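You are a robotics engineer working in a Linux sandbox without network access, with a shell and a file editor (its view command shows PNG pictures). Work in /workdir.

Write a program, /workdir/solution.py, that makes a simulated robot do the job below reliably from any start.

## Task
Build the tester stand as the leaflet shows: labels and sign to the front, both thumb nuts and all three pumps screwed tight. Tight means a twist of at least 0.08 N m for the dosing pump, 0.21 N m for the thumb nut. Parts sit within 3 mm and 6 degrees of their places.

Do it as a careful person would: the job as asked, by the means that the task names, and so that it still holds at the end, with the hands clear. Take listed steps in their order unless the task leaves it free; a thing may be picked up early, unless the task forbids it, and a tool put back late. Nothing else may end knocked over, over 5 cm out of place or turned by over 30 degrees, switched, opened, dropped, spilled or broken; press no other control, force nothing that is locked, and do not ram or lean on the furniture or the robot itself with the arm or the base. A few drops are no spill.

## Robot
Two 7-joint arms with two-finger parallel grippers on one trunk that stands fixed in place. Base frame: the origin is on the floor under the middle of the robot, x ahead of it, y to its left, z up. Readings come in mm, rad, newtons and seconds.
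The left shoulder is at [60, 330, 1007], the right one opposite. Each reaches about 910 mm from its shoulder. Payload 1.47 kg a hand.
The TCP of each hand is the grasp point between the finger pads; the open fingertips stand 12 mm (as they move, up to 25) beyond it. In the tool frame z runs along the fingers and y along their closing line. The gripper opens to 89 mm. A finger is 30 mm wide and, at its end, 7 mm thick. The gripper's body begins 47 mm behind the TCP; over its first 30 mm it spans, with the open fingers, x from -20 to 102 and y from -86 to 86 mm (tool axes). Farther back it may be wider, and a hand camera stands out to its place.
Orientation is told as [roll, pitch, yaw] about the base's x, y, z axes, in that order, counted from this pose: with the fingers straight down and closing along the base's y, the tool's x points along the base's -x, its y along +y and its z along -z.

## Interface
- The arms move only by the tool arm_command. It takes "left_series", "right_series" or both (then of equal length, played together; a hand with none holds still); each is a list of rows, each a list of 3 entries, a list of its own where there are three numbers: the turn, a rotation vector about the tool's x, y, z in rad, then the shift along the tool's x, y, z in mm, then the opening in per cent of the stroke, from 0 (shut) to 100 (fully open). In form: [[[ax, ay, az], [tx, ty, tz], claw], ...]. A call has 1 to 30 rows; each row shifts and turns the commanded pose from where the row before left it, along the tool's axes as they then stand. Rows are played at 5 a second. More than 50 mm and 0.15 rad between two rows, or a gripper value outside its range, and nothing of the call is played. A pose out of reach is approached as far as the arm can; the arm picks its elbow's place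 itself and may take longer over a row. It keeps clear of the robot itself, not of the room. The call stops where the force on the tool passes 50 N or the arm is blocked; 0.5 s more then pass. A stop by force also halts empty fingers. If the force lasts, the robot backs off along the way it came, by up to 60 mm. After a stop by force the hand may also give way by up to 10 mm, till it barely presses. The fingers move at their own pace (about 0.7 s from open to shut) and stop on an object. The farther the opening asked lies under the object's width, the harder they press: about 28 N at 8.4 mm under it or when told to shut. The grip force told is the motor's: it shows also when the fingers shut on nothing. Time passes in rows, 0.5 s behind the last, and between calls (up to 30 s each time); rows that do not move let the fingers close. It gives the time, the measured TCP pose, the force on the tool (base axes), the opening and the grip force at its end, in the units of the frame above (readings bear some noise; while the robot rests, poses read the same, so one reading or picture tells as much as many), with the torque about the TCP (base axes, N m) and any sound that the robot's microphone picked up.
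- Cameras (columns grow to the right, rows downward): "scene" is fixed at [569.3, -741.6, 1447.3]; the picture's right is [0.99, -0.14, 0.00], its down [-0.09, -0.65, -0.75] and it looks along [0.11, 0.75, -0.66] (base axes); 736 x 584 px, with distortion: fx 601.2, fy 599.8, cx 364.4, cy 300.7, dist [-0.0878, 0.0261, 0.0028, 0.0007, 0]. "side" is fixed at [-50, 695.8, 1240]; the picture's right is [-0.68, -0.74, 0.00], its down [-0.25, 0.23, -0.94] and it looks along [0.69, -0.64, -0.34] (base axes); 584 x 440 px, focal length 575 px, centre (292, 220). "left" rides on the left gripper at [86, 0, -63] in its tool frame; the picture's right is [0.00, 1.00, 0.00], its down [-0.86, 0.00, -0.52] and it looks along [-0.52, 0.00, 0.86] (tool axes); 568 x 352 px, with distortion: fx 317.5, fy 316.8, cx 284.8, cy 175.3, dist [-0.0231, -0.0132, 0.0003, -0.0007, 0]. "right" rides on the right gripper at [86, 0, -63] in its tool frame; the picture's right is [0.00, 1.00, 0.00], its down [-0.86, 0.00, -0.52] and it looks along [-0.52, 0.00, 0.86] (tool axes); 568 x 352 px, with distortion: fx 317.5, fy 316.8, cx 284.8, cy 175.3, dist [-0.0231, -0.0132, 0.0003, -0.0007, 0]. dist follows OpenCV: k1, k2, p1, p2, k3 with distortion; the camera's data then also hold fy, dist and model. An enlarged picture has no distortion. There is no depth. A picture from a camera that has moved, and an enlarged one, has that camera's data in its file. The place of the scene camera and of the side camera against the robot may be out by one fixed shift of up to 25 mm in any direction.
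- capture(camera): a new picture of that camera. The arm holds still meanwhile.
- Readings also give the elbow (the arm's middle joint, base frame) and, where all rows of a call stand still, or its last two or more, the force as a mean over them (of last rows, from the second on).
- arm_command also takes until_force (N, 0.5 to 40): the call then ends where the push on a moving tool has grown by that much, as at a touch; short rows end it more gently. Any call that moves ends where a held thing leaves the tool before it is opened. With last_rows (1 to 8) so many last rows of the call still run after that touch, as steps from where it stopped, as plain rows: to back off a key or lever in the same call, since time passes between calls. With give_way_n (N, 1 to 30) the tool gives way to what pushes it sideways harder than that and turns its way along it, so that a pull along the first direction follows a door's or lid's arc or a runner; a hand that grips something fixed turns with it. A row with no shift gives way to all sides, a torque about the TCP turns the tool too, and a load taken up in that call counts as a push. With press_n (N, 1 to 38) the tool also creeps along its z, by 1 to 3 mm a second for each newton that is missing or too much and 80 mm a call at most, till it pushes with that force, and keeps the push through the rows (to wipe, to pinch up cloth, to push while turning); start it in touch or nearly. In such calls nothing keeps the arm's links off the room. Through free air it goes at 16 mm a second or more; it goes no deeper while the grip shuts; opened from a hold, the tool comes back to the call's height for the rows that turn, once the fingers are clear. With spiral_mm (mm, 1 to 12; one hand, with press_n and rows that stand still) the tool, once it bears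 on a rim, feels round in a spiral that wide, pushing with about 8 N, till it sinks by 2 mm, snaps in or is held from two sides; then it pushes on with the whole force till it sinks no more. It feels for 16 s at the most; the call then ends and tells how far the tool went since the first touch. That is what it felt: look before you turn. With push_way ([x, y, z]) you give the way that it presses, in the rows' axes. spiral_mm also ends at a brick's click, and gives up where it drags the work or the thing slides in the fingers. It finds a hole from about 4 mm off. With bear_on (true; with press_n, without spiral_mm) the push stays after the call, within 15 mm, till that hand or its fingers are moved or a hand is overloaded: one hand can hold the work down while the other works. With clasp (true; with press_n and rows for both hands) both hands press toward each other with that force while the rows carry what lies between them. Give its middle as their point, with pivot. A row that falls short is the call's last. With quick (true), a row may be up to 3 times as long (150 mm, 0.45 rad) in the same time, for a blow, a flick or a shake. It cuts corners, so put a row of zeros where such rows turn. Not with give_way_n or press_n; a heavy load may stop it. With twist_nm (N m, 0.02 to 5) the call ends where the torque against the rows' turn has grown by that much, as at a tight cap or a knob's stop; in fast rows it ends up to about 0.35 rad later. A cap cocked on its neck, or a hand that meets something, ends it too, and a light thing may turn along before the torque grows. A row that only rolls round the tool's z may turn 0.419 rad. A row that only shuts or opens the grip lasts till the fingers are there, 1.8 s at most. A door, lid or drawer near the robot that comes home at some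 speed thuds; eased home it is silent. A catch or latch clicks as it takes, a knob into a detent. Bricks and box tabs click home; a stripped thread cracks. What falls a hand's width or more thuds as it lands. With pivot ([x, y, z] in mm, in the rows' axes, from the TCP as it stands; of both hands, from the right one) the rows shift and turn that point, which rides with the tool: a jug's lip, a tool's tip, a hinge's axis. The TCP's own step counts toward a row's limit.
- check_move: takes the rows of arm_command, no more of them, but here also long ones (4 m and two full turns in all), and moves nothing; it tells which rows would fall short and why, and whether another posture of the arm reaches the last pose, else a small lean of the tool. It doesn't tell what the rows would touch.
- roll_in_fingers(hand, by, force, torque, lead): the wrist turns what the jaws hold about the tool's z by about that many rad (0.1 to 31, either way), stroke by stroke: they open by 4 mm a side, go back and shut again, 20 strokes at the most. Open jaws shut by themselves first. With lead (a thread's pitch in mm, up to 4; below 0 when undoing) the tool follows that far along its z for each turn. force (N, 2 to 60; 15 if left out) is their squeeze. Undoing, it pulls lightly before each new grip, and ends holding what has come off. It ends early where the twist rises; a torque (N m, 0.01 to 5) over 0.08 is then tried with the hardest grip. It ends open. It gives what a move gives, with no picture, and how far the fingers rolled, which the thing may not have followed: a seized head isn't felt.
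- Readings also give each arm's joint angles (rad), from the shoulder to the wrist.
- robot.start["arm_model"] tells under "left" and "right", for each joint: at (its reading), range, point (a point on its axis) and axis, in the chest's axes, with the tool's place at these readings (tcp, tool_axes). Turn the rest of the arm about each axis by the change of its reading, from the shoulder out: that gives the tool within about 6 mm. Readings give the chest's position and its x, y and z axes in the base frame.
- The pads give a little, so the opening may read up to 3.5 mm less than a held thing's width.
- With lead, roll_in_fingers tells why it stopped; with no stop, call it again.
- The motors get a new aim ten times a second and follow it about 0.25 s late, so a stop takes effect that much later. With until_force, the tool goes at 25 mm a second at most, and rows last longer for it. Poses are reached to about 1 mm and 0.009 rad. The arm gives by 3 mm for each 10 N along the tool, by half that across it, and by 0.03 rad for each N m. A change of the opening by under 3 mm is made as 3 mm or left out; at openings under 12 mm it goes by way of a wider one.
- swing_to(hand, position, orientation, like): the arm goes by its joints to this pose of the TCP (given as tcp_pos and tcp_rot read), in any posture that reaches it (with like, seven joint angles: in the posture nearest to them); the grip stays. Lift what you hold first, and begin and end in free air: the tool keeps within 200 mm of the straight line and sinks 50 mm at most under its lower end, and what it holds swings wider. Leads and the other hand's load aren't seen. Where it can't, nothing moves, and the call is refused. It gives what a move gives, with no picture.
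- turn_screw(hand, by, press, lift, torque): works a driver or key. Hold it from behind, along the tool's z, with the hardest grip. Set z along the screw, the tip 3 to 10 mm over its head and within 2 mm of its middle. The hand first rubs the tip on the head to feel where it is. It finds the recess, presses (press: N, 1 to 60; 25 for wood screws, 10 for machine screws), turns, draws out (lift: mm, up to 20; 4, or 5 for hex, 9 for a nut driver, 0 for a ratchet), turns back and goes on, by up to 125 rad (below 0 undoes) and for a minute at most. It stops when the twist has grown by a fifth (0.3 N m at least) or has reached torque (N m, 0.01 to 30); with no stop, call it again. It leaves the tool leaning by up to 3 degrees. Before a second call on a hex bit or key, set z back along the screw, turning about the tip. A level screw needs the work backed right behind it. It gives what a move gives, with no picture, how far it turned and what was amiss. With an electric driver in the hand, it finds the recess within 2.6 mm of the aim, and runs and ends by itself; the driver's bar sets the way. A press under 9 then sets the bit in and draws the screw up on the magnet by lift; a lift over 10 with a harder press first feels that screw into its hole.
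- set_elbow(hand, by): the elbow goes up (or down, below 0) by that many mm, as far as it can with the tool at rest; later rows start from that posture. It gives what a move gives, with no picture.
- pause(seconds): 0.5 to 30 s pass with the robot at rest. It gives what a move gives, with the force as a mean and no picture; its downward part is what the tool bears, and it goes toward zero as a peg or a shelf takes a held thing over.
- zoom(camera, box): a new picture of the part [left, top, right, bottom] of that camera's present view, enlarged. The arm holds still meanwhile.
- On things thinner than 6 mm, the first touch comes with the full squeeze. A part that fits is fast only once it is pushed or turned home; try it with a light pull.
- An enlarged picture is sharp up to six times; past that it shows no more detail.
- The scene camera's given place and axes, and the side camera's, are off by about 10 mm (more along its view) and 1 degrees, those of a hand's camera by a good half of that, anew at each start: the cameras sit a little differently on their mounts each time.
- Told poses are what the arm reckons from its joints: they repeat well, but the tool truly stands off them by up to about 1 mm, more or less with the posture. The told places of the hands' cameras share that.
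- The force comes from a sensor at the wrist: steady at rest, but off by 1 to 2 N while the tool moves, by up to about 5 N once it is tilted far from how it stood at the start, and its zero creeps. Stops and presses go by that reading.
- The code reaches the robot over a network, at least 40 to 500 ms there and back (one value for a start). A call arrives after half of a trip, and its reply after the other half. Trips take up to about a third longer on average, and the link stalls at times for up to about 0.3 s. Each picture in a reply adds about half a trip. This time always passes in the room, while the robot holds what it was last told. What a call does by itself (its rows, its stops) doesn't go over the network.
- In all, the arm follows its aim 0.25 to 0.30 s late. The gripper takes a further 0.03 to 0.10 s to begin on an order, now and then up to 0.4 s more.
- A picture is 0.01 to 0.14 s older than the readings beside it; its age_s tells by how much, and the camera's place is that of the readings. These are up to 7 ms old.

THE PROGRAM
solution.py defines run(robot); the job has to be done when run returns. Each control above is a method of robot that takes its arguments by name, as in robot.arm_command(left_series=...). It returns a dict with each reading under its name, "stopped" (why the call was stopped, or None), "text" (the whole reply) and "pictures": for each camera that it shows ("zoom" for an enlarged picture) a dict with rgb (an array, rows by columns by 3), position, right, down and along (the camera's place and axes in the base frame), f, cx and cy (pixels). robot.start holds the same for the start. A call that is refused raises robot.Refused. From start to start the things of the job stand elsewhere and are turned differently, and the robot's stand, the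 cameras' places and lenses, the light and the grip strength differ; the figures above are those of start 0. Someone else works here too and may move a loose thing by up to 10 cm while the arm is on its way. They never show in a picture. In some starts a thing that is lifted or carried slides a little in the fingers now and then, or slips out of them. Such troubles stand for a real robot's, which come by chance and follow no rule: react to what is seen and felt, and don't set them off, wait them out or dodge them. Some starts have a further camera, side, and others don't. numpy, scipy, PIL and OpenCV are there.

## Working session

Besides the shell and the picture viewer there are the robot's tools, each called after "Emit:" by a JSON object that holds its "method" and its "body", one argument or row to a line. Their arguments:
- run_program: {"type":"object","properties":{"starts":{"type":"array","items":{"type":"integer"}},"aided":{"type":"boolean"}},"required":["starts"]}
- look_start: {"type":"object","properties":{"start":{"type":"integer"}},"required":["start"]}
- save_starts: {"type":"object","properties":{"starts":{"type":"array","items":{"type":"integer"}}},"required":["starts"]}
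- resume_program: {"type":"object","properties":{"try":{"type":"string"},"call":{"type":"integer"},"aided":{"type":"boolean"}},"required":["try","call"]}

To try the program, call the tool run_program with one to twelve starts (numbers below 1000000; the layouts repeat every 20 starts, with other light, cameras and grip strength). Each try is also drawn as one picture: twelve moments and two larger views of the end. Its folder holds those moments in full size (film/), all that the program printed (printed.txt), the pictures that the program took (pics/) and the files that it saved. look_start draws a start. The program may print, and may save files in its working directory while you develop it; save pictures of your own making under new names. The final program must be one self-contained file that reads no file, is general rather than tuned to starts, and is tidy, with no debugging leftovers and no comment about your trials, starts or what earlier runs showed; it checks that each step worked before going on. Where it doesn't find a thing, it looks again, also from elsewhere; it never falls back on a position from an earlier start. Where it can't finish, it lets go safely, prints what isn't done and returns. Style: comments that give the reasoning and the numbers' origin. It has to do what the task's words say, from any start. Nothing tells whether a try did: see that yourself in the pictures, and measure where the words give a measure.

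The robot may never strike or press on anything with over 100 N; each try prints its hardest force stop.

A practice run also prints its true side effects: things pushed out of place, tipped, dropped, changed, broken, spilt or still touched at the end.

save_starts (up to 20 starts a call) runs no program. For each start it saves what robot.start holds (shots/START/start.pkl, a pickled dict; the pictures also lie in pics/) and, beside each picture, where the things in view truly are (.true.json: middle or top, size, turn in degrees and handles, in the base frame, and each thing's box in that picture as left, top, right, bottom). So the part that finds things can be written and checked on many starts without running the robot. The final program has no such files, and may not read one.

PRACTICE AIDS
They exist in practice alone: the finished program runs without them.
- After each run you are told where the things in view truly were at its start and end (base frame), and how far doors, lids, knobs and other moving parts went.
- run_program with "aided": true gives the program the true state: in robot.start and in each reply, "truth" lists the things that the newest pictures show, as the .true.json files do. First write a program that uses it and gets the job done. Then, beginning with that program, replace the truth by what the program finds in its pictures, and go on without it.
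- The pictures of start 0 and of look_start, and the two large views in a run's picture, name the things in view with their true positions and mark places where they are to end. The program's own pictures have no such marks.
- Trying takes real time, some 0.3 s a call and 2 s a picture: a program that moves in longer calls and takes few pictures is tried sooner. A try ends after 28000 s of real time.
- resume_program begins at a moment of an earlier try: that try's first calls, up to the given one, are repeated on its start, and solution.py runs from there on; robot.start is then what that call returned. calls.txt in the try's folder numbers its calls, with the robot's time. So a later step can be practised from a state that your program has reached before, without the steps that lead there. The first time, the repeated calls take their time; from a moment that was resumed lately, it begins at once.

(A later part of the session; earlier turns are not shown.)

```bash
cd /workdir && dev/T 033_start56 120 185 m; echo ...; grep "# stroke" runs/033_start56/trace.txt | cut -c1-90 | sed -n '1,12p;30,36p'; dev/T 033_start56 588 606 m
```

```text
120 swin l n=0  (479.6, 399.5, 1022.2; yaw -179.9, tilt 0.2) F[ 0.4 -0.1 -0.1] M[ 0.02  0.06 -0.03] w=88.8
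121 r n=7  (579.7, -314.9, 839.2; yaw 180.0, tilt 0.0) F[ 0.3 -0.2  0.3] M[0.04 0.05 0.  ] w=88.4
122 capt r shot 25
   # refine ('thumb nut', (579.4, -314.4, 739.6; yaw 0.0, tilt 0.0)) 0.95 
123 r n=1  (579.6, -315.0, 839.1; yaw 180.0, tilt 0.0) F[0.3 0.  0. ] M[0.   0.06 0.  ] w=38.8
124 r n=2  (580.5, -314.3, 824.8; yaw 180.0, tilt 0.0) F[0.  0.1 0.2] M[-0.01  0.01  0.  ] w=38.8
125 r n=15 {'until_force': 4.0} (578.8, -314.7, 768.6; yaw 180.0, tilt 0.0) F[ 0.1 -0.2  0. ] M[0.04 0.03 0.  ] w=38.8
126 r n=1  (578.9, -314.7, 768.8; yaw 180.0, tilt 0.0) F[ 0.2 -0.4  0.2] M[ 0.03  0.03 -0.01] w=26.0
127 r n=9 {'until_force': 12.0} (579.5, -314.6, 798.9; yaw 180.0, tilt 0.0) F[ 0.2  0.1 -0.5] M[ 0.    0.03 -0.01] w=26.0
128 r n=17  (708.9, -126.1, 921.2; yaw 180.0, tilt 0.0) F[ 0.4  0.1 -0.4] M[-0.01  0.07 -0.01] w=26.0
129 capt r shot 26
   # refine ('thumb nut', (0.4, 0.0, 28.8; yaw 180.0, tilt 0.0)) 0.98 
   # sight ('thumb nut', (0.4, 0.0, 28.8; yaw 180.0, tilt 0.0)) None 
130 r n=3  (709.9, -126.4, 903.5; yaw 180.0, tilt 0.0) F[ 0.1  0.  -0.3] M[0.   0.02 0.  ] w=26.0
131 r n=8 {'until_force': 4.0} (709.3, -125.9, 891.4; yaw 180.0, tilt 0.2) F[-0.9 -0.2  0.1] M[0.02 0.08 0.  ] w=26.0 STOP row 6 (right hand): touch
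132 r n=2  (710.0, -125.9, 893.7; yaw 180.0, tilt 0.0) F[ 0.3 -0.1 -0.3] M[ 0.02  0.05 -0.01] w=26.0
133 r n=10 {'until_force': 4.0} (710.2, -125.9, 891.8; yaw 180.0, tilt 0.0) F[0.5 0.  0.5] M[ 0.01  0.06 -0.01] w=26.0 STOP row 4 (right hand): touch
   # short thumb nut 12.9
   # PRINT trouble: the thumb nut stopped 12.9 mm above its seat
134 r n=4  (710.0, -126.2, 923.8; yaw 180.0, tilt 0.0) F[ 0.1  0.  -0.2] M[ 0.01  0.03 -0.01] w=26.0
135 r n=2  (709.7, -126.2, 920.5; yaw -179.5, tilt 0.0) F[ 0.1 -0.1 -0.3] M[0.03 0.03 0.  ] w=26.0
136 capt r shot 27
137 l n=19  (613.3, -18.7, 1017.0; yaw -50.0, tilt 28.9) F[ 0.3 -0.2  0.2] M[ 0.03  0.05 -0.02] w=88.8
138 capt l shot 28
139 l n=19  (479.6, 400.3, 1020.4; yaw 179.9, tilt 0.3) F[0.3 0.  0.3] M[ 0.01  0.04 -0.01] w=88.8
   # refine ('thumb nut', (0.9, 0.0, 28.2; yaw -180.0, tilt 0.0)) 0.89 
   # refine ('thumb nut', (0.3, -0.0, 28.5; yaw 180.0, tilt 2.1)) 0.96 
   # sight ('thumb nut', (0.9, 0.0, 28.2; yaw -180.0, tilt 0.0)) None 
140 r n=3  (709.2, -127.0, 903.3; yaw 180.0, tilt 0.0) F[ 0.1 -0.1 -0.5] M[0.02 0.03 0.  ] w=26.0
141 r n=2  (709.7, -125.9, 903.3; yaw 180.0, tilt 0.0) F[ 0.4  0.  -0.5] M[0.02 0.06 0.  ] w=26.0
142 r n=2  (708.2, -126.8, 904.2; yaw 180.0, tilt 0.0) F[ 0.3  0.  -0.5] M[0.01 0.05 0.  ] w=26.0
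143 r n=2  (709.6, -126.4, 902.8; yaw 180.0, tilt 0.0) F[ 0.4 -0.3 -0.6] M[0.06 0.06 0.  ] w=26.0
144 r n=8 {'until_force': 4.0} (709.3, -126.4, 891.0; yaw 180.0, tilt 0.1) F[-0.5  0.   0.1] M[ 0.03  0.08 -0.01] w=26.0 STOP row 5 (right hand): touch
145 r n=2  (709.7, -126.7, 893.1; yaw -180.0, tilt 0.0) F[ 0.2 -0.2 -0.3] M[ 0.04  0.04 -0.01] w=26.0
146 r n=10 {'until_force': 4.0} (709.6, -126.6, 890.9; yaw -180.0, tilt 0.0) F[-0.2  0.1  0.4] M[ 0.    0.04 -0.01] w=26.0 STOP row 4 (right hand): touch
   # short thumb nut 12.6
   # PRINT trouble: the thumb nut stopped 12.6 mm above its seat
147 r n=4  (708.6, -126.7, 923.1; yaw 180.0, tilt 0.0) F[ 0.3  0.  -0.1] M[ 0.01  0.05 -0.01] w=26.0
148 r n=2  (711.4, -125.9, 920.1; yaw 180.0, tilt 0.0) F[ 0.3 -0.1 -0.5] M[ 0.02  0.04 -0.01] w=26.0
149 capt r shot 29
150 l n=19  (615.7, -18.7, 1016.5; yaw -49.9, tilt 28.8) F[ 0.1 -0.3 -0.2] M[ 0.02  0.01 -0.01] w=88.8
151 capt l shot 30
152 l n=19  (479.6, 401.3, 1020.2; yaw 179.9, tilt 0.4) F[ 0.4 -0.2  0. ] M[ 0.03  0.04 -0.02] w=88.8
   # refine ('thumb nut', (0.7, 0.0, 28.2; yaw -180.0, tilt 0.4)) 0.9 
   # refine ('thumb nut', (1.5, -0.0, 27.7; yaw 180.0, tilt 1.7)) 0.9 
   # sight ('thumb nut', (0.7, 0.0, 28.2; yaw -180.0, tilt 0.4)) None 
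153 r n=3  (709.9, -127.2, 903.4; yaw -180.0, tilt 0.5) F[ 0.1 -0.1 -0.4] M[ 0.02  0.03 -0.01] w=26.0
154 r n=2  (710.8, -126.0, 902.4; yaw -180.0, tilt 0.5) F[ 0.1 -0.1 -0.4] M[ 0.02  0.02 -0.01] w=26.0
155 r n=2  (711.0, -127.2, 902.7; yaw -179.5, tilt 0.0) F[ 0.2  0.  -0.3] M[ 0.01  0.04 -0.01] w=26.0
156 r n=2  (710.0, -126.1, 903.3; yaw -180.0, tilt 0.7) F[ 0.2 -0.1 -0.4] M[ 0.03  0.04 -0.01] w=26.0
157 r n=9 {'until_force': 4.0} (709.7, -126.6, 891.7; yaw 180.0, tilt 0.5) F[-0.2 -0.5  0.6] M[0.08 0.09 0.  ] w=26.0 STOP row 6 (right hand): touch
158 r n=2  (709.7, -126.5, 893.4; yaw 180.0, tilt 0.5) F[ 0.3 -0.4 -0.5] M[ 0.08  0.04 -0.01] w=26.0
159 r n=11 {'until_force': 4.0} (709.5, -126.6, 891.4; yaw 180.0, tilt 0.5) F[-0.1 -0.3  0.2] M[0.02 0.09 0.  ] w=26.0 STOP row 4 (right hand): touch
   # short thumb nut 13.5
   # PRINT trouble: the thumb nut stopped 13.5 mm above its seat
160 r n=4  (710.1, -126.0, 923.3; yaw 180.0, tilt 0.5) F[ 0.4 -0.1 -0.6] M[0.02 0.07 0.  ] w=26.0
161 r n=2  (707.7, -126.8, 920.3; yaw 180.0, tilt 0.5) F[ 0.6 -0.2 -0.3] M[ 0.04  0.09 -0.01] w=26.0
162 capt r shot 31
163 l n=19  (611.4, -20.3, 1017.5; yaw -49.8, tilt 29.2) F[ 0.4 -0.1  0. ] M[ 0.    0.06 -0.03] w=88.8
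164 capt l shot 32
165 l n=19  (481.2, 401.3, 1022.7; yaw 179.8, tilt 0.1) F[ 0.4 -0.4  0.6] M[ 0.07  0.06 -0.02] w=88.8
   # refine ('thumb nut', (0.6, 0.0, 28.3; yaw -180.0, tilt 0.6)) 0.94 
   # refine ('thumb nut', (-0.0, -0.0, 28.6; yaw -180.0, tilt 2.6)) 1.0 
   # sight ('thumb nut', (0.6, 0.0, 28.3; yaw -180.0, tilt 0.6)) None 
166 r n=3  (707.5, -127.0, 902.8; yaw 180.0, tilt 0.5) F[ 0.3 -0.3  0. ] M[0.05 0.05 0.  ] w=26.0
167 r n=8 {'until_force': 4.0} (707.8, -126.6, 878.3; yaw 180.0, tilt 0.6) F[ 0.7 -0.1  0.4] M[-0.01  0.1  -0.02] w=26.0 STOP row 8 (right hand): touch
168 r n=2  (708.2, -126.5, 880.7; yaw -180.0, tilt 0.7) F[ 0.2  0.1 -0.6] M[ 0.    0.05 -0.01] w=25.6
169 r n=4 {'until_force': 4.0} (707.5, -126.4, 878.5; yaw 179.6, tilt 0.7) F[ 1.  -0.3  0.5] M[0.04 0.07 0.  ] w=25.6 STOP row 4 (right hand): touch
   # short thumb nut 0.5
170 r n=9 {'press_n': 3.5, 'twist_nm': 0.2} (710.4, -125.7, 877.6; yaw 32.4, tilt 1.3) F[6.6 1.8 2.3] M[ 0.15 -0.07  0.02] w=25.6
   # stroke thumb nut (11.1, -125.2, 108.1; yaw -147.4, tilt 1.9) 147 False
171 r n=1  (710.3, -125.8, 877.5; yaw 32.2, tilt 1.3) F[ 0.5 -0.2  0.2] M[ 0.05  0.09 -0.01] w=38.4
172 r n=15  (707.4, -126.5, 875.3; yaw -12.1, tilt 0.9) F[ 0.5 -0.4  0.2] M[ 0.07  0.08 -0.01] w=38.4
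173 r n=2  (709.6, -127.2, 872.8; yaw -12.8, tilt 0.2) F[ 0.4 -0.3  0.3] M[0.05 0.07 0.  ] w=38.4
174 r n=1  (709.6, -126.7, 872.9; yaw -12.7, tilt 0.3) F[1.3 0.8 0.4] M[ 0.09  0.08 -0.01] w=25.6
175 r n=17 {'press_n': 3.5, 'twist_nm': 0.2} (709.8, -126.5, 871.6; yaw 32.2, tilt 0.2) F[-0.2  0.2  3.6] M[0.04 0.13 0.02] w=25.6
   # stroke thumb nut (10.0, -125.5, 106.8; yaw -102.4, tilt 0.3) 462 False
176 r n=1  (709.5, -127.3, 869.7; yaw 32.4, tilt 0.2) F[ 0.2 -0.2  0.2] M[ 0.04  0.04 -0.01] w=38.8
177 r n=15  (709.2, -127.2, 870.1; yaw -12.6, tilt 0.1) F[ 0.4 -0.3  0.1] M[ 0.06  0.06 -0.01] w=38.8
178 r n=2  (709.6, -126.2, 873.2; yaw -12.7, tilt 0.1) F[ 0.3 -0.2  0.4] M[ 0.05  0.05 -0.01] w=38.8
179 r n=1  (709.5, -126.4, 873.1; yaw -12.8, tilt 0.1) F[-0.2 -0.6  0.4] M[ 0.01  0.04 -0.01] w=25.6
180 r n=17 {'press_n': 3.5, 'twist_nm': 0.2} (709.3, -126.7, 872.1; yaw 32.2, tilt 0.3) F[-0.8 -0.8  2.7] M[0.02 0.12 0.02] w=25.6
   # stroke thumb nut (10.1, -126.3, 105.8; yaw -57.6, tilt 0.4) 777 False
181 r n=1  (709.4, -126.7, 869.4; yaw 32.5, tilt 0.2) F[ 0.3 -0.2 -0.1] M[ 0.03  0.05 -0.01] w=39.2
182 r n=15  (710.0, -126.6, 869.7; yaw -12.6, tilt 0.1) F[0.3 0.1 0. ] M[-0.01  0.06 -0.01] w=39.2
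183 r n=2  (708.7, -126.6, 873.7; yaw -12.7, tilt 0.1) F[ 0.3 -0.1  0. ] M[ 0.02  0.05 -0.02] w=39.2
184 r n=1  (708.9, -126.4, 873.8; yaw -12.7, tilt 0.1) F[0.5 0.3 0.4] M[ 0.05  0.02 -0.02] w=25.6
185 r n=17 {'press_n': 3.5, 'twist_nm': 0.2} (709.0, -126.9, 872.5; yaw 32.0, tilt 0.3) F[-1.2 -1.4  2.7] M[0.01 0.1  0.01] w=25.6
   # stroke thumb nut (10.2, -125.6, 104.6; yaw -12.8, tilt 0.3) 1092 False
...
   # stroke thumb nut (11.1, -125.2, 108.1; yaw -147.4, tilt 1.9) 147 False
   # stroke thumb nut (10.0, -125.5, 106.8; yaw -102.4, tilt 0.3) 462 False
   # stroke thumb nut (10.1, -126.3, 105.8; yaw -57.6, tilt 0.4) 777 False
   # stroke thumb nut (10.2, -125.6, 104.6; yaw -12.8, tilt 0.3) 1092 False
   # stroke thumb nut (10.0, -125.6, 103.3; yaw 32.1, tilt 0.0) 1408 False
   # stroke thumb nut (11.0, -126.5, 102.5; yaw 77.3, tilt 0.3) 1722 False
   # stroke thumb nut (10.0, -125.5, 101.5; yaw 122.2, tilt 0.0) 2038 False
   # stroke thumb nut (11.2, -124.6, 96.3; yaw 169.7, tilt 0.4) 2350 False
   # stroke thumb nut (10.6, -125.3, 95.2; yaw -150.3, tilt 0.5) 2670 False
   # stroke thumb nut (11.0, -125.3, 94.7; yaw -107.4, tilt 0.4) 2987 False
   # stroke thumb nut (11.6, -124.6, 94.6; yaw -61.1, tilt 0.5) 3301 False
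   # stroke thumb nut (12.0, -125.6, 96.1; yaw -12.5, tilt 0.4) 3612 False
588 r n=2  (710.9, -126.1, 867.2; yaw 27.4, tilt 0.2) F[ 1.3 -0.2  0.1] M[-0.02  0.13  0.2 ] w=27.6
589 r n=2  (711.0, -126.2, 867.1; yaw 25.1, tilt 0.2) F[ 1.1 -0.3  0.2] M[-0.03  0.11  0.18] w=27.6
590 r n=2  (711.1, -126.2, 867.1; yaw 22.6, tilt 0.3) F[ 1.1 -0.5  0.4] M[0.05 0.16 0.1 ] w=28.0
591 r n=2  (711.1, -126.3, 867.1; yaw 20.2, tilt 0.3) F[ 1.2 -0.6  0.4] M[-0.03  0.16  0.07] w=28.0
592 r n=2  (711.2, -126.3, 867.1; yaw 18.1, tilt 0.3) F[ 1.2 -0.5  0.1] M[0.06 0.16 0.07] w=27.6
593 r n=2  (711.0, -126.4, 867.2; yaw 15.3, tilt 0.2) F[-0.4 -2.1  0.6] M[-0.15  0.02  0.02] w=27.6
594 r n=19 {'press_n': 3.5, 'twist_nm': 0.2} (708.4, -126.5, 867.5; yaw 7.1, tilt 0.5) F[-4.6 -1.9  2. ] M[0.06 0.16 0.  ] w=27.2 STOP row 2 (right hand): the force on the tool passed its li
   # stroke thumb nut (9.5, -126.5, 94.1; yaw 97.5, tilt 0.8) 4222 False
595 r n=1  (707.9, -127.9, 867.8; yaw 7.1, tilt 0.5) F[ 0.8 -0.1 -0.1] M[ 0.01  0.12 -0.03] w=39.2
   # PRINT trouble: the right hand stopped: row 2 (right hand): the force on the tool passed its limit at 56 N (the readings are from after the stop); the commanded pose is now the measured 
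596 r n=6  (707.6, -128.0, 938.0; yaw 7.1, tilt 0.5) F[0.9 0.  0. ] M[-0.01  0.13 -0.03] w=39.2
597 r n=5  (583.1, -127.3, 977.7; yaw 0.0, tilt 24.3) F[ 1.1 -0.4 -0.2] M[0.03 0.14 0.  ] w=88.4
598 capt r shot 33
   # refine ('thumb nut', (10.4, -125.8, 101.3; yaw 97.5, tilt 0.3)) 0.87 
   # check thumb nut False 0.5 0.4 (0.1, -0.4, 0.3; yaw -0.0, tilt 0.3)
599 r n=8  (629.5, -127.6, 965.1; yaw -14.1, tilt 15.1) F[ 1.4 -0.3  0.4] M[ 0.    0.21 -0.03] w=38.0 | right hand out of reach, approached as far as the arm can: row 3 (row 3: joint 7 at it
   # PRINT trouble: the right hand stopped: fell short of its pose
600 r n=24  (629.6, -127.2, 964.8; yaw -14.1, tilt 15.0) F[1.1 0.  0.1] M[-0.01  0.16 -0.03] w=88.8 | right hand out of reach, approached as far as the arm can: row 1 (row 1: joint 7 at its 
601 r n=24  (629.6, -127.2, 964.8; yaw -14.1, tilt 15.0) F[1. 0. 0.] M[-0.01  0.15 -0.03] w=88.8 | right hand out of reach, approached as far as the arm can: row 1 (row 1: joint 7 at its end
602 r n=24  (629.6, -127.2, 964.8; yaw -14.1, tilt 15.0) F[1.  0.1 0.1] M[-0.02  0.15 -0.03] w=88.8 | right hand out of reach, approached as far as the arm can: row 1 (row 1: joint 7 at its 
603 r n=24  (629.6, -127.2, 964.8; yaw -14.1, tilt 15.0) F[ 0.9 -0.1  0.1] M[ 0.    0.13 -0.03] w=88.8 | right hand out of reach, approached as far as the arm can: row 1 (row 1: joint 7 at i
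604 r n=24  (629.6, -127.2, 964.8; yaw -14.1, tilt 15.0) F[1.1 0.  0. ] M[-0.01  0.16 -0.02] w=88.8 | right hand out of reach, approached as far as the arm can: row 1 (row 1: joint 7 at its 
605 r n=24  (629.6, -127.2, 964.8; yaw -14.1, tilt 15.0) F[1.  0.1 0. ] M[-0.02  0.15 -0.03] w=88.8 | right hand out of reach, approached as far as the arm can: row 1 (row 1: joint 7 at its 
606 r n=24  (629.6, -127.2, 964.8; yaw -14.1, tilt 15.0) F[ 0.9 -0.1 -0.1] M[ 0.    0.13 -0.03] w=88.8 | right hand out of reach, approached as far as the arm can: row 1 (row 1: joint 7 at i
   # refine ('base', (587.9, -110.7, 740.5; yaw -32.7, tilt 0.0)) 0.0 
   # PRINT trouble: the stand can't be made out
```

```bash
cd /workdir && ls && wc -l src/*.py && cat src/a_geom.py src/b_vision.py
```

```text
dev
pics
runs
shots
solution.py
src
start0
   92 src/a_geom.py
  383 src/b_vision.py
  206 src/c_parts.py
  190 src/d_arm.py
  180 src/e_find.py
  234 src/f_scene.py
  364 src/g_job.py
 1649 total
import functools
import math
from itertools import islice
from typing import NamedTuple

import cv2
import numpy as np
from scipy.spatial.transform import Rotation

EX, EY, EZ = np.eye(3)
DOWN = np.diag([-1.0, 1.0, -1.0])      # tool axes at roll = pitch = yaw = 0


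def vec(*a):
    return np.array(a, float)


def unit(v):
    return v / (np.linalg.norm(v, axis=-1, keepdims=True) + 1e-12)


def turn(rotvec):
    return Rotation.from_rotvec(rotvec).as_matrix()


def turn_of(R):
    return Rotation.from_matrix(R).as_rotvec()


def rz(deg):
    return turn(EZ * math.radians(deg))


def rx(deg):
    return turn(EX * math.radians(deg))


def ry(deg):
    return turn(EY * math.radians(deg))


def wrap(deg, period=360.0):
    return (deg + period / 2) % period - period / 2


class Pose:
    """A rigid frame: place p (mm) and axes R (columns)."""

    def __init__(self, p=(0, 0, 0), R=None):
        self.p = np.array(p, float)
        self.R = np.eye(3) if R is None else np.array(R, float)

    def __matmul__(self, other):
        return Pose(self.R @ other.p + self.p, self.R @ other.R)

    def __call__(self, points):
        return np.asarray(points, float) @ self.R.T + self.p

    def __repr__(self):
        return "(%.1f, %.1f, %.1f; yaw %.1f, tilt %.1f)" % (*self.p, self.yaw, self.tilt)

    @property
    def inv(self):
        return Pose(-self.R.T @ self.p, self.R.T)

    @property
    def yaw(self):
        return math.degrees(math.atan2(-self.R[0, 1], self.R[1, 1]))

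    @property
    def tilt(self):
        return math.degrees(math.acos(min(1.0, abs(self.R[2, 2]))))

    def shifted(self, d):
        return Pose(self.p + d, self.R)

    def up(self, h):
        return self.shifted(EZ * h)

    def nudged(self, d):
        """Shifted by d[:3] and turned about its own origin by d[3:], both in the parent's axes."""
        return Pose(self.p + d[:3], turn(d[3:]) @ self.R)


def angle_between(a, b):
    """The turn from one pose to another, in degrees."""
    return math.degrees(np.linalg.norm(turn_of(a.R.T @ b.R)))


def hand_axes(yaw, lean=0.0):
    """Tool axes for a yaw and a lean about the closing line; a positive lean lowers the camera's side."""
    return rz(yaw) @ ry(-lean) @ DOWN


# --------------------------------------------------------------------------------------------
# Pictures and solids
# --------------------------------------------------------------------------------------------

class Shot:
    """One picture of a hand camera, with the tool's pose and the opening when it was taken."""

    def __init__(self, picture, hand):
        self.hand, self.tool, self.width = hand, hand.pose, hand.width
        self.rgb = picture["rgb"].astype(np.float32)
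        self.size = vec(self.rgb.shape[1], self.rgb.shape[0])
        self.focal = vec(picture["f"], picture.get("fy", picture["f"]))
        self.centre = vec(picture["cx"], picture["cy"])
        self.dist = np.array(picture.get("dist", np.zeros(5)), float)

    @property
    def camera(self):
        return self.tool @ self.hand.mount

    def pixels(self, points):
        """Pixels of points given in the camera's frame."""
        k1, k2, p1, p2, k3 = self.dist
        depth = np.maximum(points[..., 2], 1.0)
        x, y = points[..., 0] / depth, points[..., 1] / depth
        r2 = np.minimum(x * x + y * y, 1.5)      # the lens polynomial folds over far outside the picture
        k = 1 + r2 * (k1 + r2 * (k2 + r2 * k3))
        bent = [x * k + 2 * p1 * x * y + p2 * (r2 + 2 * x * x), y * k + p1 * (r2 + 2 * y * y) + 2 * p2 * x * y]
        return np.stack(bent, -1) * self.focal + self.centre

    def project(self, points):
        return self.pixels(self.camera.inv(points))

    def within(self, uv, margin=2):
        return ((uv >= margin) & (uv <= self.size - 1 - margin)).all(-1)

    def rays(self, uv):
        """Unit directions (base frame) through pixels."""
        uv = np.asarray(uv, float)
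        ray = np.concatenate([(uv - self.centre) / self.focal, np.ones(uv.shape[:-1] + (1,))], -1)
        for _ in range(3):
            ray[..., :2] += (uv - self.pixels(ray)) / self.focal
        return unit(ray @ self.camera.R.T)

    def on_level(self, uv, z):
        """Where the rays through pixels meet the height z."""
        ray, eye = self.rays(uv), self.camera.p
        return eye + ray * ((z - eye[2]) / np.minimum(ray[..., 2:], -1e-3))


def sample(image, uv):
    """Bilinear values of an image at an array of pixels of any shape."""
    flat = uv.reshape(-1, 2).astype(np.float32)
    padded = np.zeros((-(-max(len(flat), 1) // 1000) * 1000, 2), np.float32)
    padded[:len(flat)] = flat
    out = cv2.remap(image, padded.reshape(-1, 1000, 2), None, cv2.INTER_LINEAR, borderMode=cv2.BORDER_REPLICATE)
    return out.reshape((-1,) + image.shape[2:])[:len(flat)].reshape(uv.shape[:-1] + image.shape[2:])


class Box:
    """A block along its model's axes. `own` is 1 where it has the model's colour, 0 for a label."""

    def __init__(self, xs, ys, zs, rounding=0.0, own=1, drawn=True):
        self.lo, self.hi = np.sort(np.array([xs, ys, zs], float), axis=1).T
        self.rounding, self.own, self.drawn = rounding, own, drawn

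    def hit(self, eye, rays):
        """Distance along each ray (inf for a miss), and the upward part of the face that it meets."""
        rays = np.where(np.abs(rays) < 1e-9, 1e-9, rays)
        a, b = (self.lo - eye) / rays, (self.hi - eye) / rays
        near = np.minimum(a, b)
        t = near.max(1)
        met = (t < np.maximum(a, b).min(1)) & (t > 0)
        return np.where(met, t, np.inf), (near.argmax(1) == 2) * -np.sign(rays[:, 2])

    def distance(self, points):
        d = np.maximum(self.lo - points, points - self.hi)
        return np.linalg.norm(np.maximum(d, 0), axis=-1) + np.minimum(d.max(-1), 0)

    def edges(self, eye, step):
        """Points on the sharp edges, their tangents, and where the rounded edges appear from the eye."""
        out, r = [], self.rounding
        for along in range(3):
            i, j = (along + 1) % 3, (along + 2) % 3
            length = self.hi[along] - self.lo[along] - 2 * r - 2
            if length < 1:
                continue
            n = max(1, round(length / step))
            for si in (-1, 1):
                for sj in (-1, 1):
                    p = np.zeros((n, 3))
                    p[:, along] = self.lo[along] + r + 1 + (np.arange(n) + 0.5) / n * length
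                    p[:, i], p[:, j] = (self.hi if si > 0 else self.lo)[i], (self.hi if sj > 0 else self.lo)[j]
                    faces = int(si * (eye[i] - p[0, i]) > 0) + int(sj * (eye[j] - p[0, j]) > 0)
                    if faces == 0:
                        continue
                    tangent, corner = np.eye(3)[along], si * np.eye(3)[i] + sj * np.eye(3)[j]
                    way = unit(corner if faces == 2 else np.cross(tangent, eye - p[0]))
                    out.append((p, np.tile(tangent, (n, 1)), p + r * (way * np.sign(way @ corner) - corner)))
        return out


class Rod:
    """A cylinder along its model's z. A hole or a mouth is a very flat one with own = 0."""

    def __init__(self, x, y, radius, zs, rounding=0.0, own=1, drawn=True):
        self.mid, self.radius, self.zs = vec(x, y, 0), radius, zs
        self.lo, self.hi = vec(x - radius, y - radius, zs[0]), vec(x + radius, y + radius, zs[1])
        self.rounding, self.own, self.drawn = rounding, own, drawn

    def hit(self, eye, rays):
        o, flat = (eye - self.mid)[:2], rays[:, :2]
        a, b = (flat * flat).sum(1) + 1e-12, flat @ o
        square = b * b - a * (o @ o - self.radius ** 2)
        root = np.sqrt(np.maximum(square, 0))
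        rise = np.where(np.abs(rays[:, 2]) < 1e-9, 1e-9, rays[:, 2])
        za, zb = (self.zs[0] - eye[2]) / rise, (self.zs[1] - eye[2]) / rise
        side, cap = (-b - root) / a, np.minimum(za, zb)
        t = np.maximum(side, cap)
        met = (square > 0) & (t < np.minimum((root - b) / a, np.maximum(za, zb))) & (t > 0)
        return np.where(met, t, np.inf), (cap > side) * -np.sign(rise)

    def distance(self, points):
        d = np.stack([np.linalg.norm((points - self.mid)[..., :2], axis=-1) - self.radius,
                      np.maximum(self.zs[0] - points[..., 2], points[..., 2] - self.zs[1])], -1)
        return np.linalg.norm(np.maximum(d, 0), axis=-1) + np.minimum(d.max(-1), 0)

    def edges(self, eye, step):
        out, r = [], self.rounding
        angles = np.linspace(0, 2 * np.pi, max(20, int(2 * np.pi * self.radius / step)), endpoint=False)
        radial = np.stack([np.cos(angles), np.sin(angles), 0 * angles], 1)
        tangent = np.cross(EZ, radial)
        height = self.zs[1] - self.zs[0]
        for z, sign in ((self.zs[1], 1), (self.zs[0], -1))[:2 if height > 1 else 1]:
            p = self.mid + radial * self.radius + EZ * z
            corner = radial + sign * EZ
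            both = (((eye - p) * radial).sum(1) > 0) & (sign * (eye[2] - z) > 0)
            way = unit(np.where(both[:, None], corner, np.cross(tangent, eye - p)))
            out.append((p, tangent, p + r * (way * np.sign((way * corner).sum(1))[:, None] - corner)))
        o = (eye - self.mid)[:2]
        if np.linalg.norm(o) > self.radius + 1 and height > 2 * r + 3:
            n = max(2, round(height / step))
            zs = self.zs[0] + r + 1 + (np.arange(n) + 0.5) / n * (height - 2 * r - 2)
            for sign in (-1, 1):
                a = math.atan2(o[1], o[0]) + sign * math.acos(self.radius / np.linalg.norm(o))
                p = self.mid + self.radius * vec(math.cos(a), math.sin(a), 0) + zs[:, None] * EZ
                out.append((p, np.tile(EZ, (n, 1)), p))
        return out


class Thing:
    """A model (solids, and a tone that is high on its colour) at a pose.

    The pose is in the robot's frame, or in that of its `holder`: a hand, or the stand's base. With
    `creases` the edges between its own faces count too: light comes from above, so tops are brighter.
    """

    shiny = False

    def __init__(self, name, solids, tone=None, pose=None, step=3.0, creases=False, holder=None):
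        self.name, self.solids, self.tone, self.pose = name, solids, tone, pose
        self.step, self.creases, self.holder = step, creases, holder
        self.lo = np.min([s.lo for s in solids], 0)
        self.hi = np.max([s.hi for s in solids], 0)
        self.middle = (self.lo + self.hi) / 2
        self.corners = self.middle + (self.hi - self.lo) / 2 * grid(*[(1, 1)] * 3)

    def place(self, shot=None):
        """The pose in the robot's frame, now or when the shot was taken."""
        if self.holder is None:
            return self.pose
        return (shot.tool if shot is not None and shot.hand is self.holder else self.holder.pose) @ self.pose

    def shade(self, rgb):
        """What is higher inside the thing than outside at its edges: its tone, or the glare that bleaches metal."""
        return self.tone(rgb) + self.shiny * np.clip((rgb[..., :2].min(-1) - 215) / 35, 0, 1)

    def hit(self, eye, rays):
        """Distance, upward part and `own` of what rays in the model's frame meet first."""
        t, up, own = np.full(len(rays), np.inf), np.zeros(len(rays)), np.zeros(len(rays))
        for solid in self.solids:
            ts, ups = solid.hit(eye, rays)
            nearer = ts < t
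            t[nearer], up[nearer], own[nearer] = ts[nearer], ups[nearer], solid.own
        return t, up, own

    def distance(self, points):
        local = self.place().inv(points)
        return np.min([s.distance(local) for s in self.solids], 0)


def hidden(shot, points, others):
    """Which points (base frame) lie behind one of the other things in this shot."""
    out = np.zeros(len(points), bool)
    for other in others:
        back = other.place(shot).inv
        eye = back(shot.camera.p)
        way = back(points) - eye
        near = np.isfinite(Box(*zip(other.lo, other.hi)).hit(eye, unit(way))[0]) | \
            ((eye > other.lo) & (eye < other.hi)).all()
        if near.any():
            out[near] |= other.hit(eye, unit(way[near]))[0] < np.linalg.norm(way[near], axis=1) - 1.0
    return out


# --------------------------------------------------------------------------------------------
# Fitting models to the edges in pictures
# --------------------------------------------------------------------------------------------

def brightness(rgb):
    return rgb.mean(-1)


class Outline:
    """The edges that a thing should show in a shot: model points, and image normals to the duller side."""

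    def __init__(self, shot, thing, others, creases=True):
        self.shot, self.thing = shot, thing
        place = thing.place(shot)
        eye = place.inv(shot.camera.p)
        pieces = [e for s in thing.solids if s.drawn for e in s.edges(eye, thing.step)]
        sharp, tangent, points = (np.concatenate(a) for a in zip(*pieces))
        reach = np.linalg.norm(sharp - eye, axis=1)
        across = unit(np.cross(tangent, sharp - eye))
        # Two rays, a hair to either side of each edge, tell whether it shows and which side is which.
        (ta, upa, owna), (tb, upb, ownb) = (thing.hit(eye, unit(sharp + s * 0.15 * across - eye)) for s in (1, -1))
        shows = np.abs(np.minimum(ta, tb) - reach) < 2.0
        side = owna - ownb
        self.crease = side == 0
        if creases and thing.creases:
            higher = np.where(np.isfinite(ta + tb) & (upa > 0), np.clip(np.minimum(tb, 1e6) - np.minimum(ta, 1e6), -9, 9), 0)
            side = np.where(self.crease, np.where(upa != upb, np.sign(upa - upb), np.fix(higher / 4)), side)
        across = across * -np.sign(side)[:, None]
        uv = shot.project(place(points))
        along = shot.project(place(points + 0.5 * tangent)) - uv
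        normal = unit(along[:, ::-1] * vec(1, -1))
        normal *= np.sign(((shot.project(place(points + across)) - uv) * normal).sum(1))[:, None]
        keep = shows & (side != 0) & shot.within(uv, 4) & (shot.camera.inv(place(points))[:, 2] > 25)
        for s in (-1.5, 1.5):
            if keep.any():
                keep[keep] = ~hidden(shot, place(points[keep] + s * across[keep] + unit(eye - points[keep]) * 2), others)
        self.points, self.normal, self.crease = points[keep], normal[keep], self.crease[keep]
        self.scale = shot.focal[0] / reach[keep]        # px to a mm

    def pixels(self):
        return self.shot.project(self.thing.place(self.shot)(self.points))

    def slopes(self, uv, reach):
        """Offsets (px) along each normal, and how steeply the colour changes there in the expected way."""
        offsets = np.arange(-reach - 2.5, reach + 2.6, 0.5)
        lines = uv[:, None] + offsets[:, None] * self.normal[:, None]
        sideways = (self.normal[:, ::-1] * vec(1, -1))[:, None]
        colour = sum(sample(self.shot.rgb, lines + s * sideways) for s in (-1.2, 0, 1.2)) / 3
        tone = np.where(self.crease[:, None], brightness(colour), self.thing.shade(colour))

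        def slope(a):
            return (a[:, :-4] + a[:, 1:-3] - a[:, 3:-1] - a[:, 4:]) / 3

        return offsets[2:-2], np.linalg.norm(slope(colour), axis=-1) * (slope(tone) > 0)

    def match(self, reach):
        """Find each edge in the picture within `reach` px; strong and near ones are preferred."""
        uv = self.pixels()
        offsets, slope = self.slopes(uv, reach)
        left, mid, right = slope[:, :-2], slope[:, 1:-1], slope[:, 2:]
        peak = (mid >= left) & (mid > right) & (mid > 3.0)        # 3 grey levels a pixel is above the grain
        score = peak * np.minimum(mid, 40) * np.exp(-0.7 * (offsets[1:-1] / reach) ** 2)
        rows, best = np.arange(len(uv)), score.argmax(1)
        a, b, c = left[rows, best], mid[rows, best], right[rows, best]
        shift = offsets[1:-1][best] + 0.25 * (a - c) / np.minimum(a - 2 * b + c, -1e-6)
        self.weight = (score[rows, best] > 0) * np.minimum(b / 12, 1.0)
        self.found = uv + self.normal * np.where(self.weight > 0, shift, 0)[:, None]

    def misfit(self):
        return ((self.pixels() - self.found) * self.normal).sum(1)


def jaws(hand, width):
    return Thing("fingers", finger_solids(width), dark, Pose(), 2.0, holder=hand)


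def fingers(shot):
    """The jaws as they stood in a shot."""
    return jaws(shot.hand, shot.width)


class Free:
    """A pose that a fit may change: obj.attr, with a standard deviation (mm, degrees) for each freedom."""

    def __init__(self, obj, attr, spread):
        self.obj, self.attr, self.first = obj, attr, getattr(obj, attr)
        self.spread = np.r_[spread[:3], np.radians(spread[3:])]
        self.axes = np.flatnonzero(self.spread)
        self.values = np.zeros(len(self.axes))

    def set(self, values):
        self.values, d = values, np.zeros(6)
        d[self.axes] = values * self.spread[self.axes]
        setattr(self.obj, self.attr, self.first.nudged(d))


def solve(outlines, frees, cuts):
    """Gauss-Newton steps that move the free poses onto matched edges; misfits over `cut` px are ignored."""
    def misfits():
        return np.concatenate([o.misfit() for o in outlines])

    trust = np.concatenate([o.weight for o in outlines])
    for cut in cuts:
        error, columns = misfits(), []
        for free in frees:
            values = free.values
            for probe in np.eye(len(values)) * 0.01:
                free.set(values + probe)
                columns.append((misfits() - error) / 0.01)
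            free.set(values)
        jacobian, x = np.array(columns).T, np.concatenate([f.values for f in frees])
        # Neighbouring edge points err alike, so each counts as if it were good to 1.5 px only.
        weight = trust * np.clip(1 - (error / cut) ** 2, 0, 1) ** 2 / 1.5 ** 2
        x = x - np.linalg.solve(jacobian.T @ (jacobian * weight[:, None]) + np.eye(len(x)),
                                jacobian.T @ (weight * error) + x)
        for free, values in zip(frees, np.split(x, np.cumsum([len(f.axes) for f in frees]))):
            free.set(values)


def outlines_of(pairs, others, creases=True):
    out = []
    for shot, thing in pairs:
        around = [o for o in others if o is not thing] + ([] if thing.name == "fingers" else [fingers(shot)])
        around += [jaws(h, h.width) for h in {o.holder for o in others} - {None, shot.hand} if not isinstance(h, Thing)]
        out.append(Outline(shot, thing, around, creases))
    return [o for o in out if len(o.points)]


def fit(pairs, frees, others, reaches):
    """Match and solve in turn for pairs of (shot, thing), with search widths (px) from coarse to fine."""
    outlines = []
    for reach in reaches:
        outlines = outlines_of(pairs, others, creases=reach <= 3)
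        if not outlines:
            break
        for outline in outlines:
            outline.match(reach)
        solve(outlines, frees, [1.6 * reach, 0.8 * reach])
    return outlines


def grid(*spans):
    """All combinations of (half width, step) ranges, as rows."""
    axes = [np.arange(-round(half / step), round(half / step) + 1) * step for half, step in spans]
    return np.stack(np.meshgrid(*axes, indexing="ij"), -1).reshape(-1, len(spans))


def search(shots, thing, poses, shifts, others, blur=1.3):
    """Put the thing at the best of all poses x shifts, judged by the edges that it would have there.

    The pictures are blurred by about half a step of the shifts, so that no edge falls between two.
    """
    best, best_pose = -1.0, poses[0]
    slopes = {}
    for shot in shots:
        smooth = cv2.GaussianBlur(shot.rgb, (0, 0), blur)
        layers = np.dstack([smooth, thing.shade(smooth)]).astype(np.float32) * blur
        slopes[shot] = np.gradient(layers, axis=1), np.gradient(layers, axis=0)
    for pose in poses:
        thing.pose, total, count = pose, np.zeros(len(shifts)), 10
        for o in outlines_of([(s, thing) for s in shots], others, creases=False):
            pick = slice(None, None, len(o.points) // 150 + 1)
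            place, normal = thing.place(o.shot), o.normal[pick]
            uv = o.shot.project(place(o.points[pick]) + (shifts @ (place.R @ pose.R.T).T)[:, None])
            slope = sum(sample(slopes[o.shot][k], uv) * normal[:, k, None] for k in (0, 1))
            strength = np.minimum(np.linalg.norm(slope[..., :3], axis=-1) / 16, 1) * (slope[..., 3] < 0)
            total, count = total + (strength * o.shot.within(uv)).sum(1), count + len(normal)
        if total.max() / count > best:
            best, best_pose = total.max() / count, pose.shifted(shifts[total.argmax()])
    thing.pose = best_pose
    return best


def agreement(outlines):
    """The share of the expected edge points that were found where the model has them, to 1.3 px or 0.5 mm."""
    good = [(o.weight > 0) & (np.abs(o.misfit()) < np.maximum(1.3, 0.5 * o.scale)) for o in outlines]
    return float(np.concatenate(good).mean()) if sum(map(len, good)) >= 15 else 0.0
```

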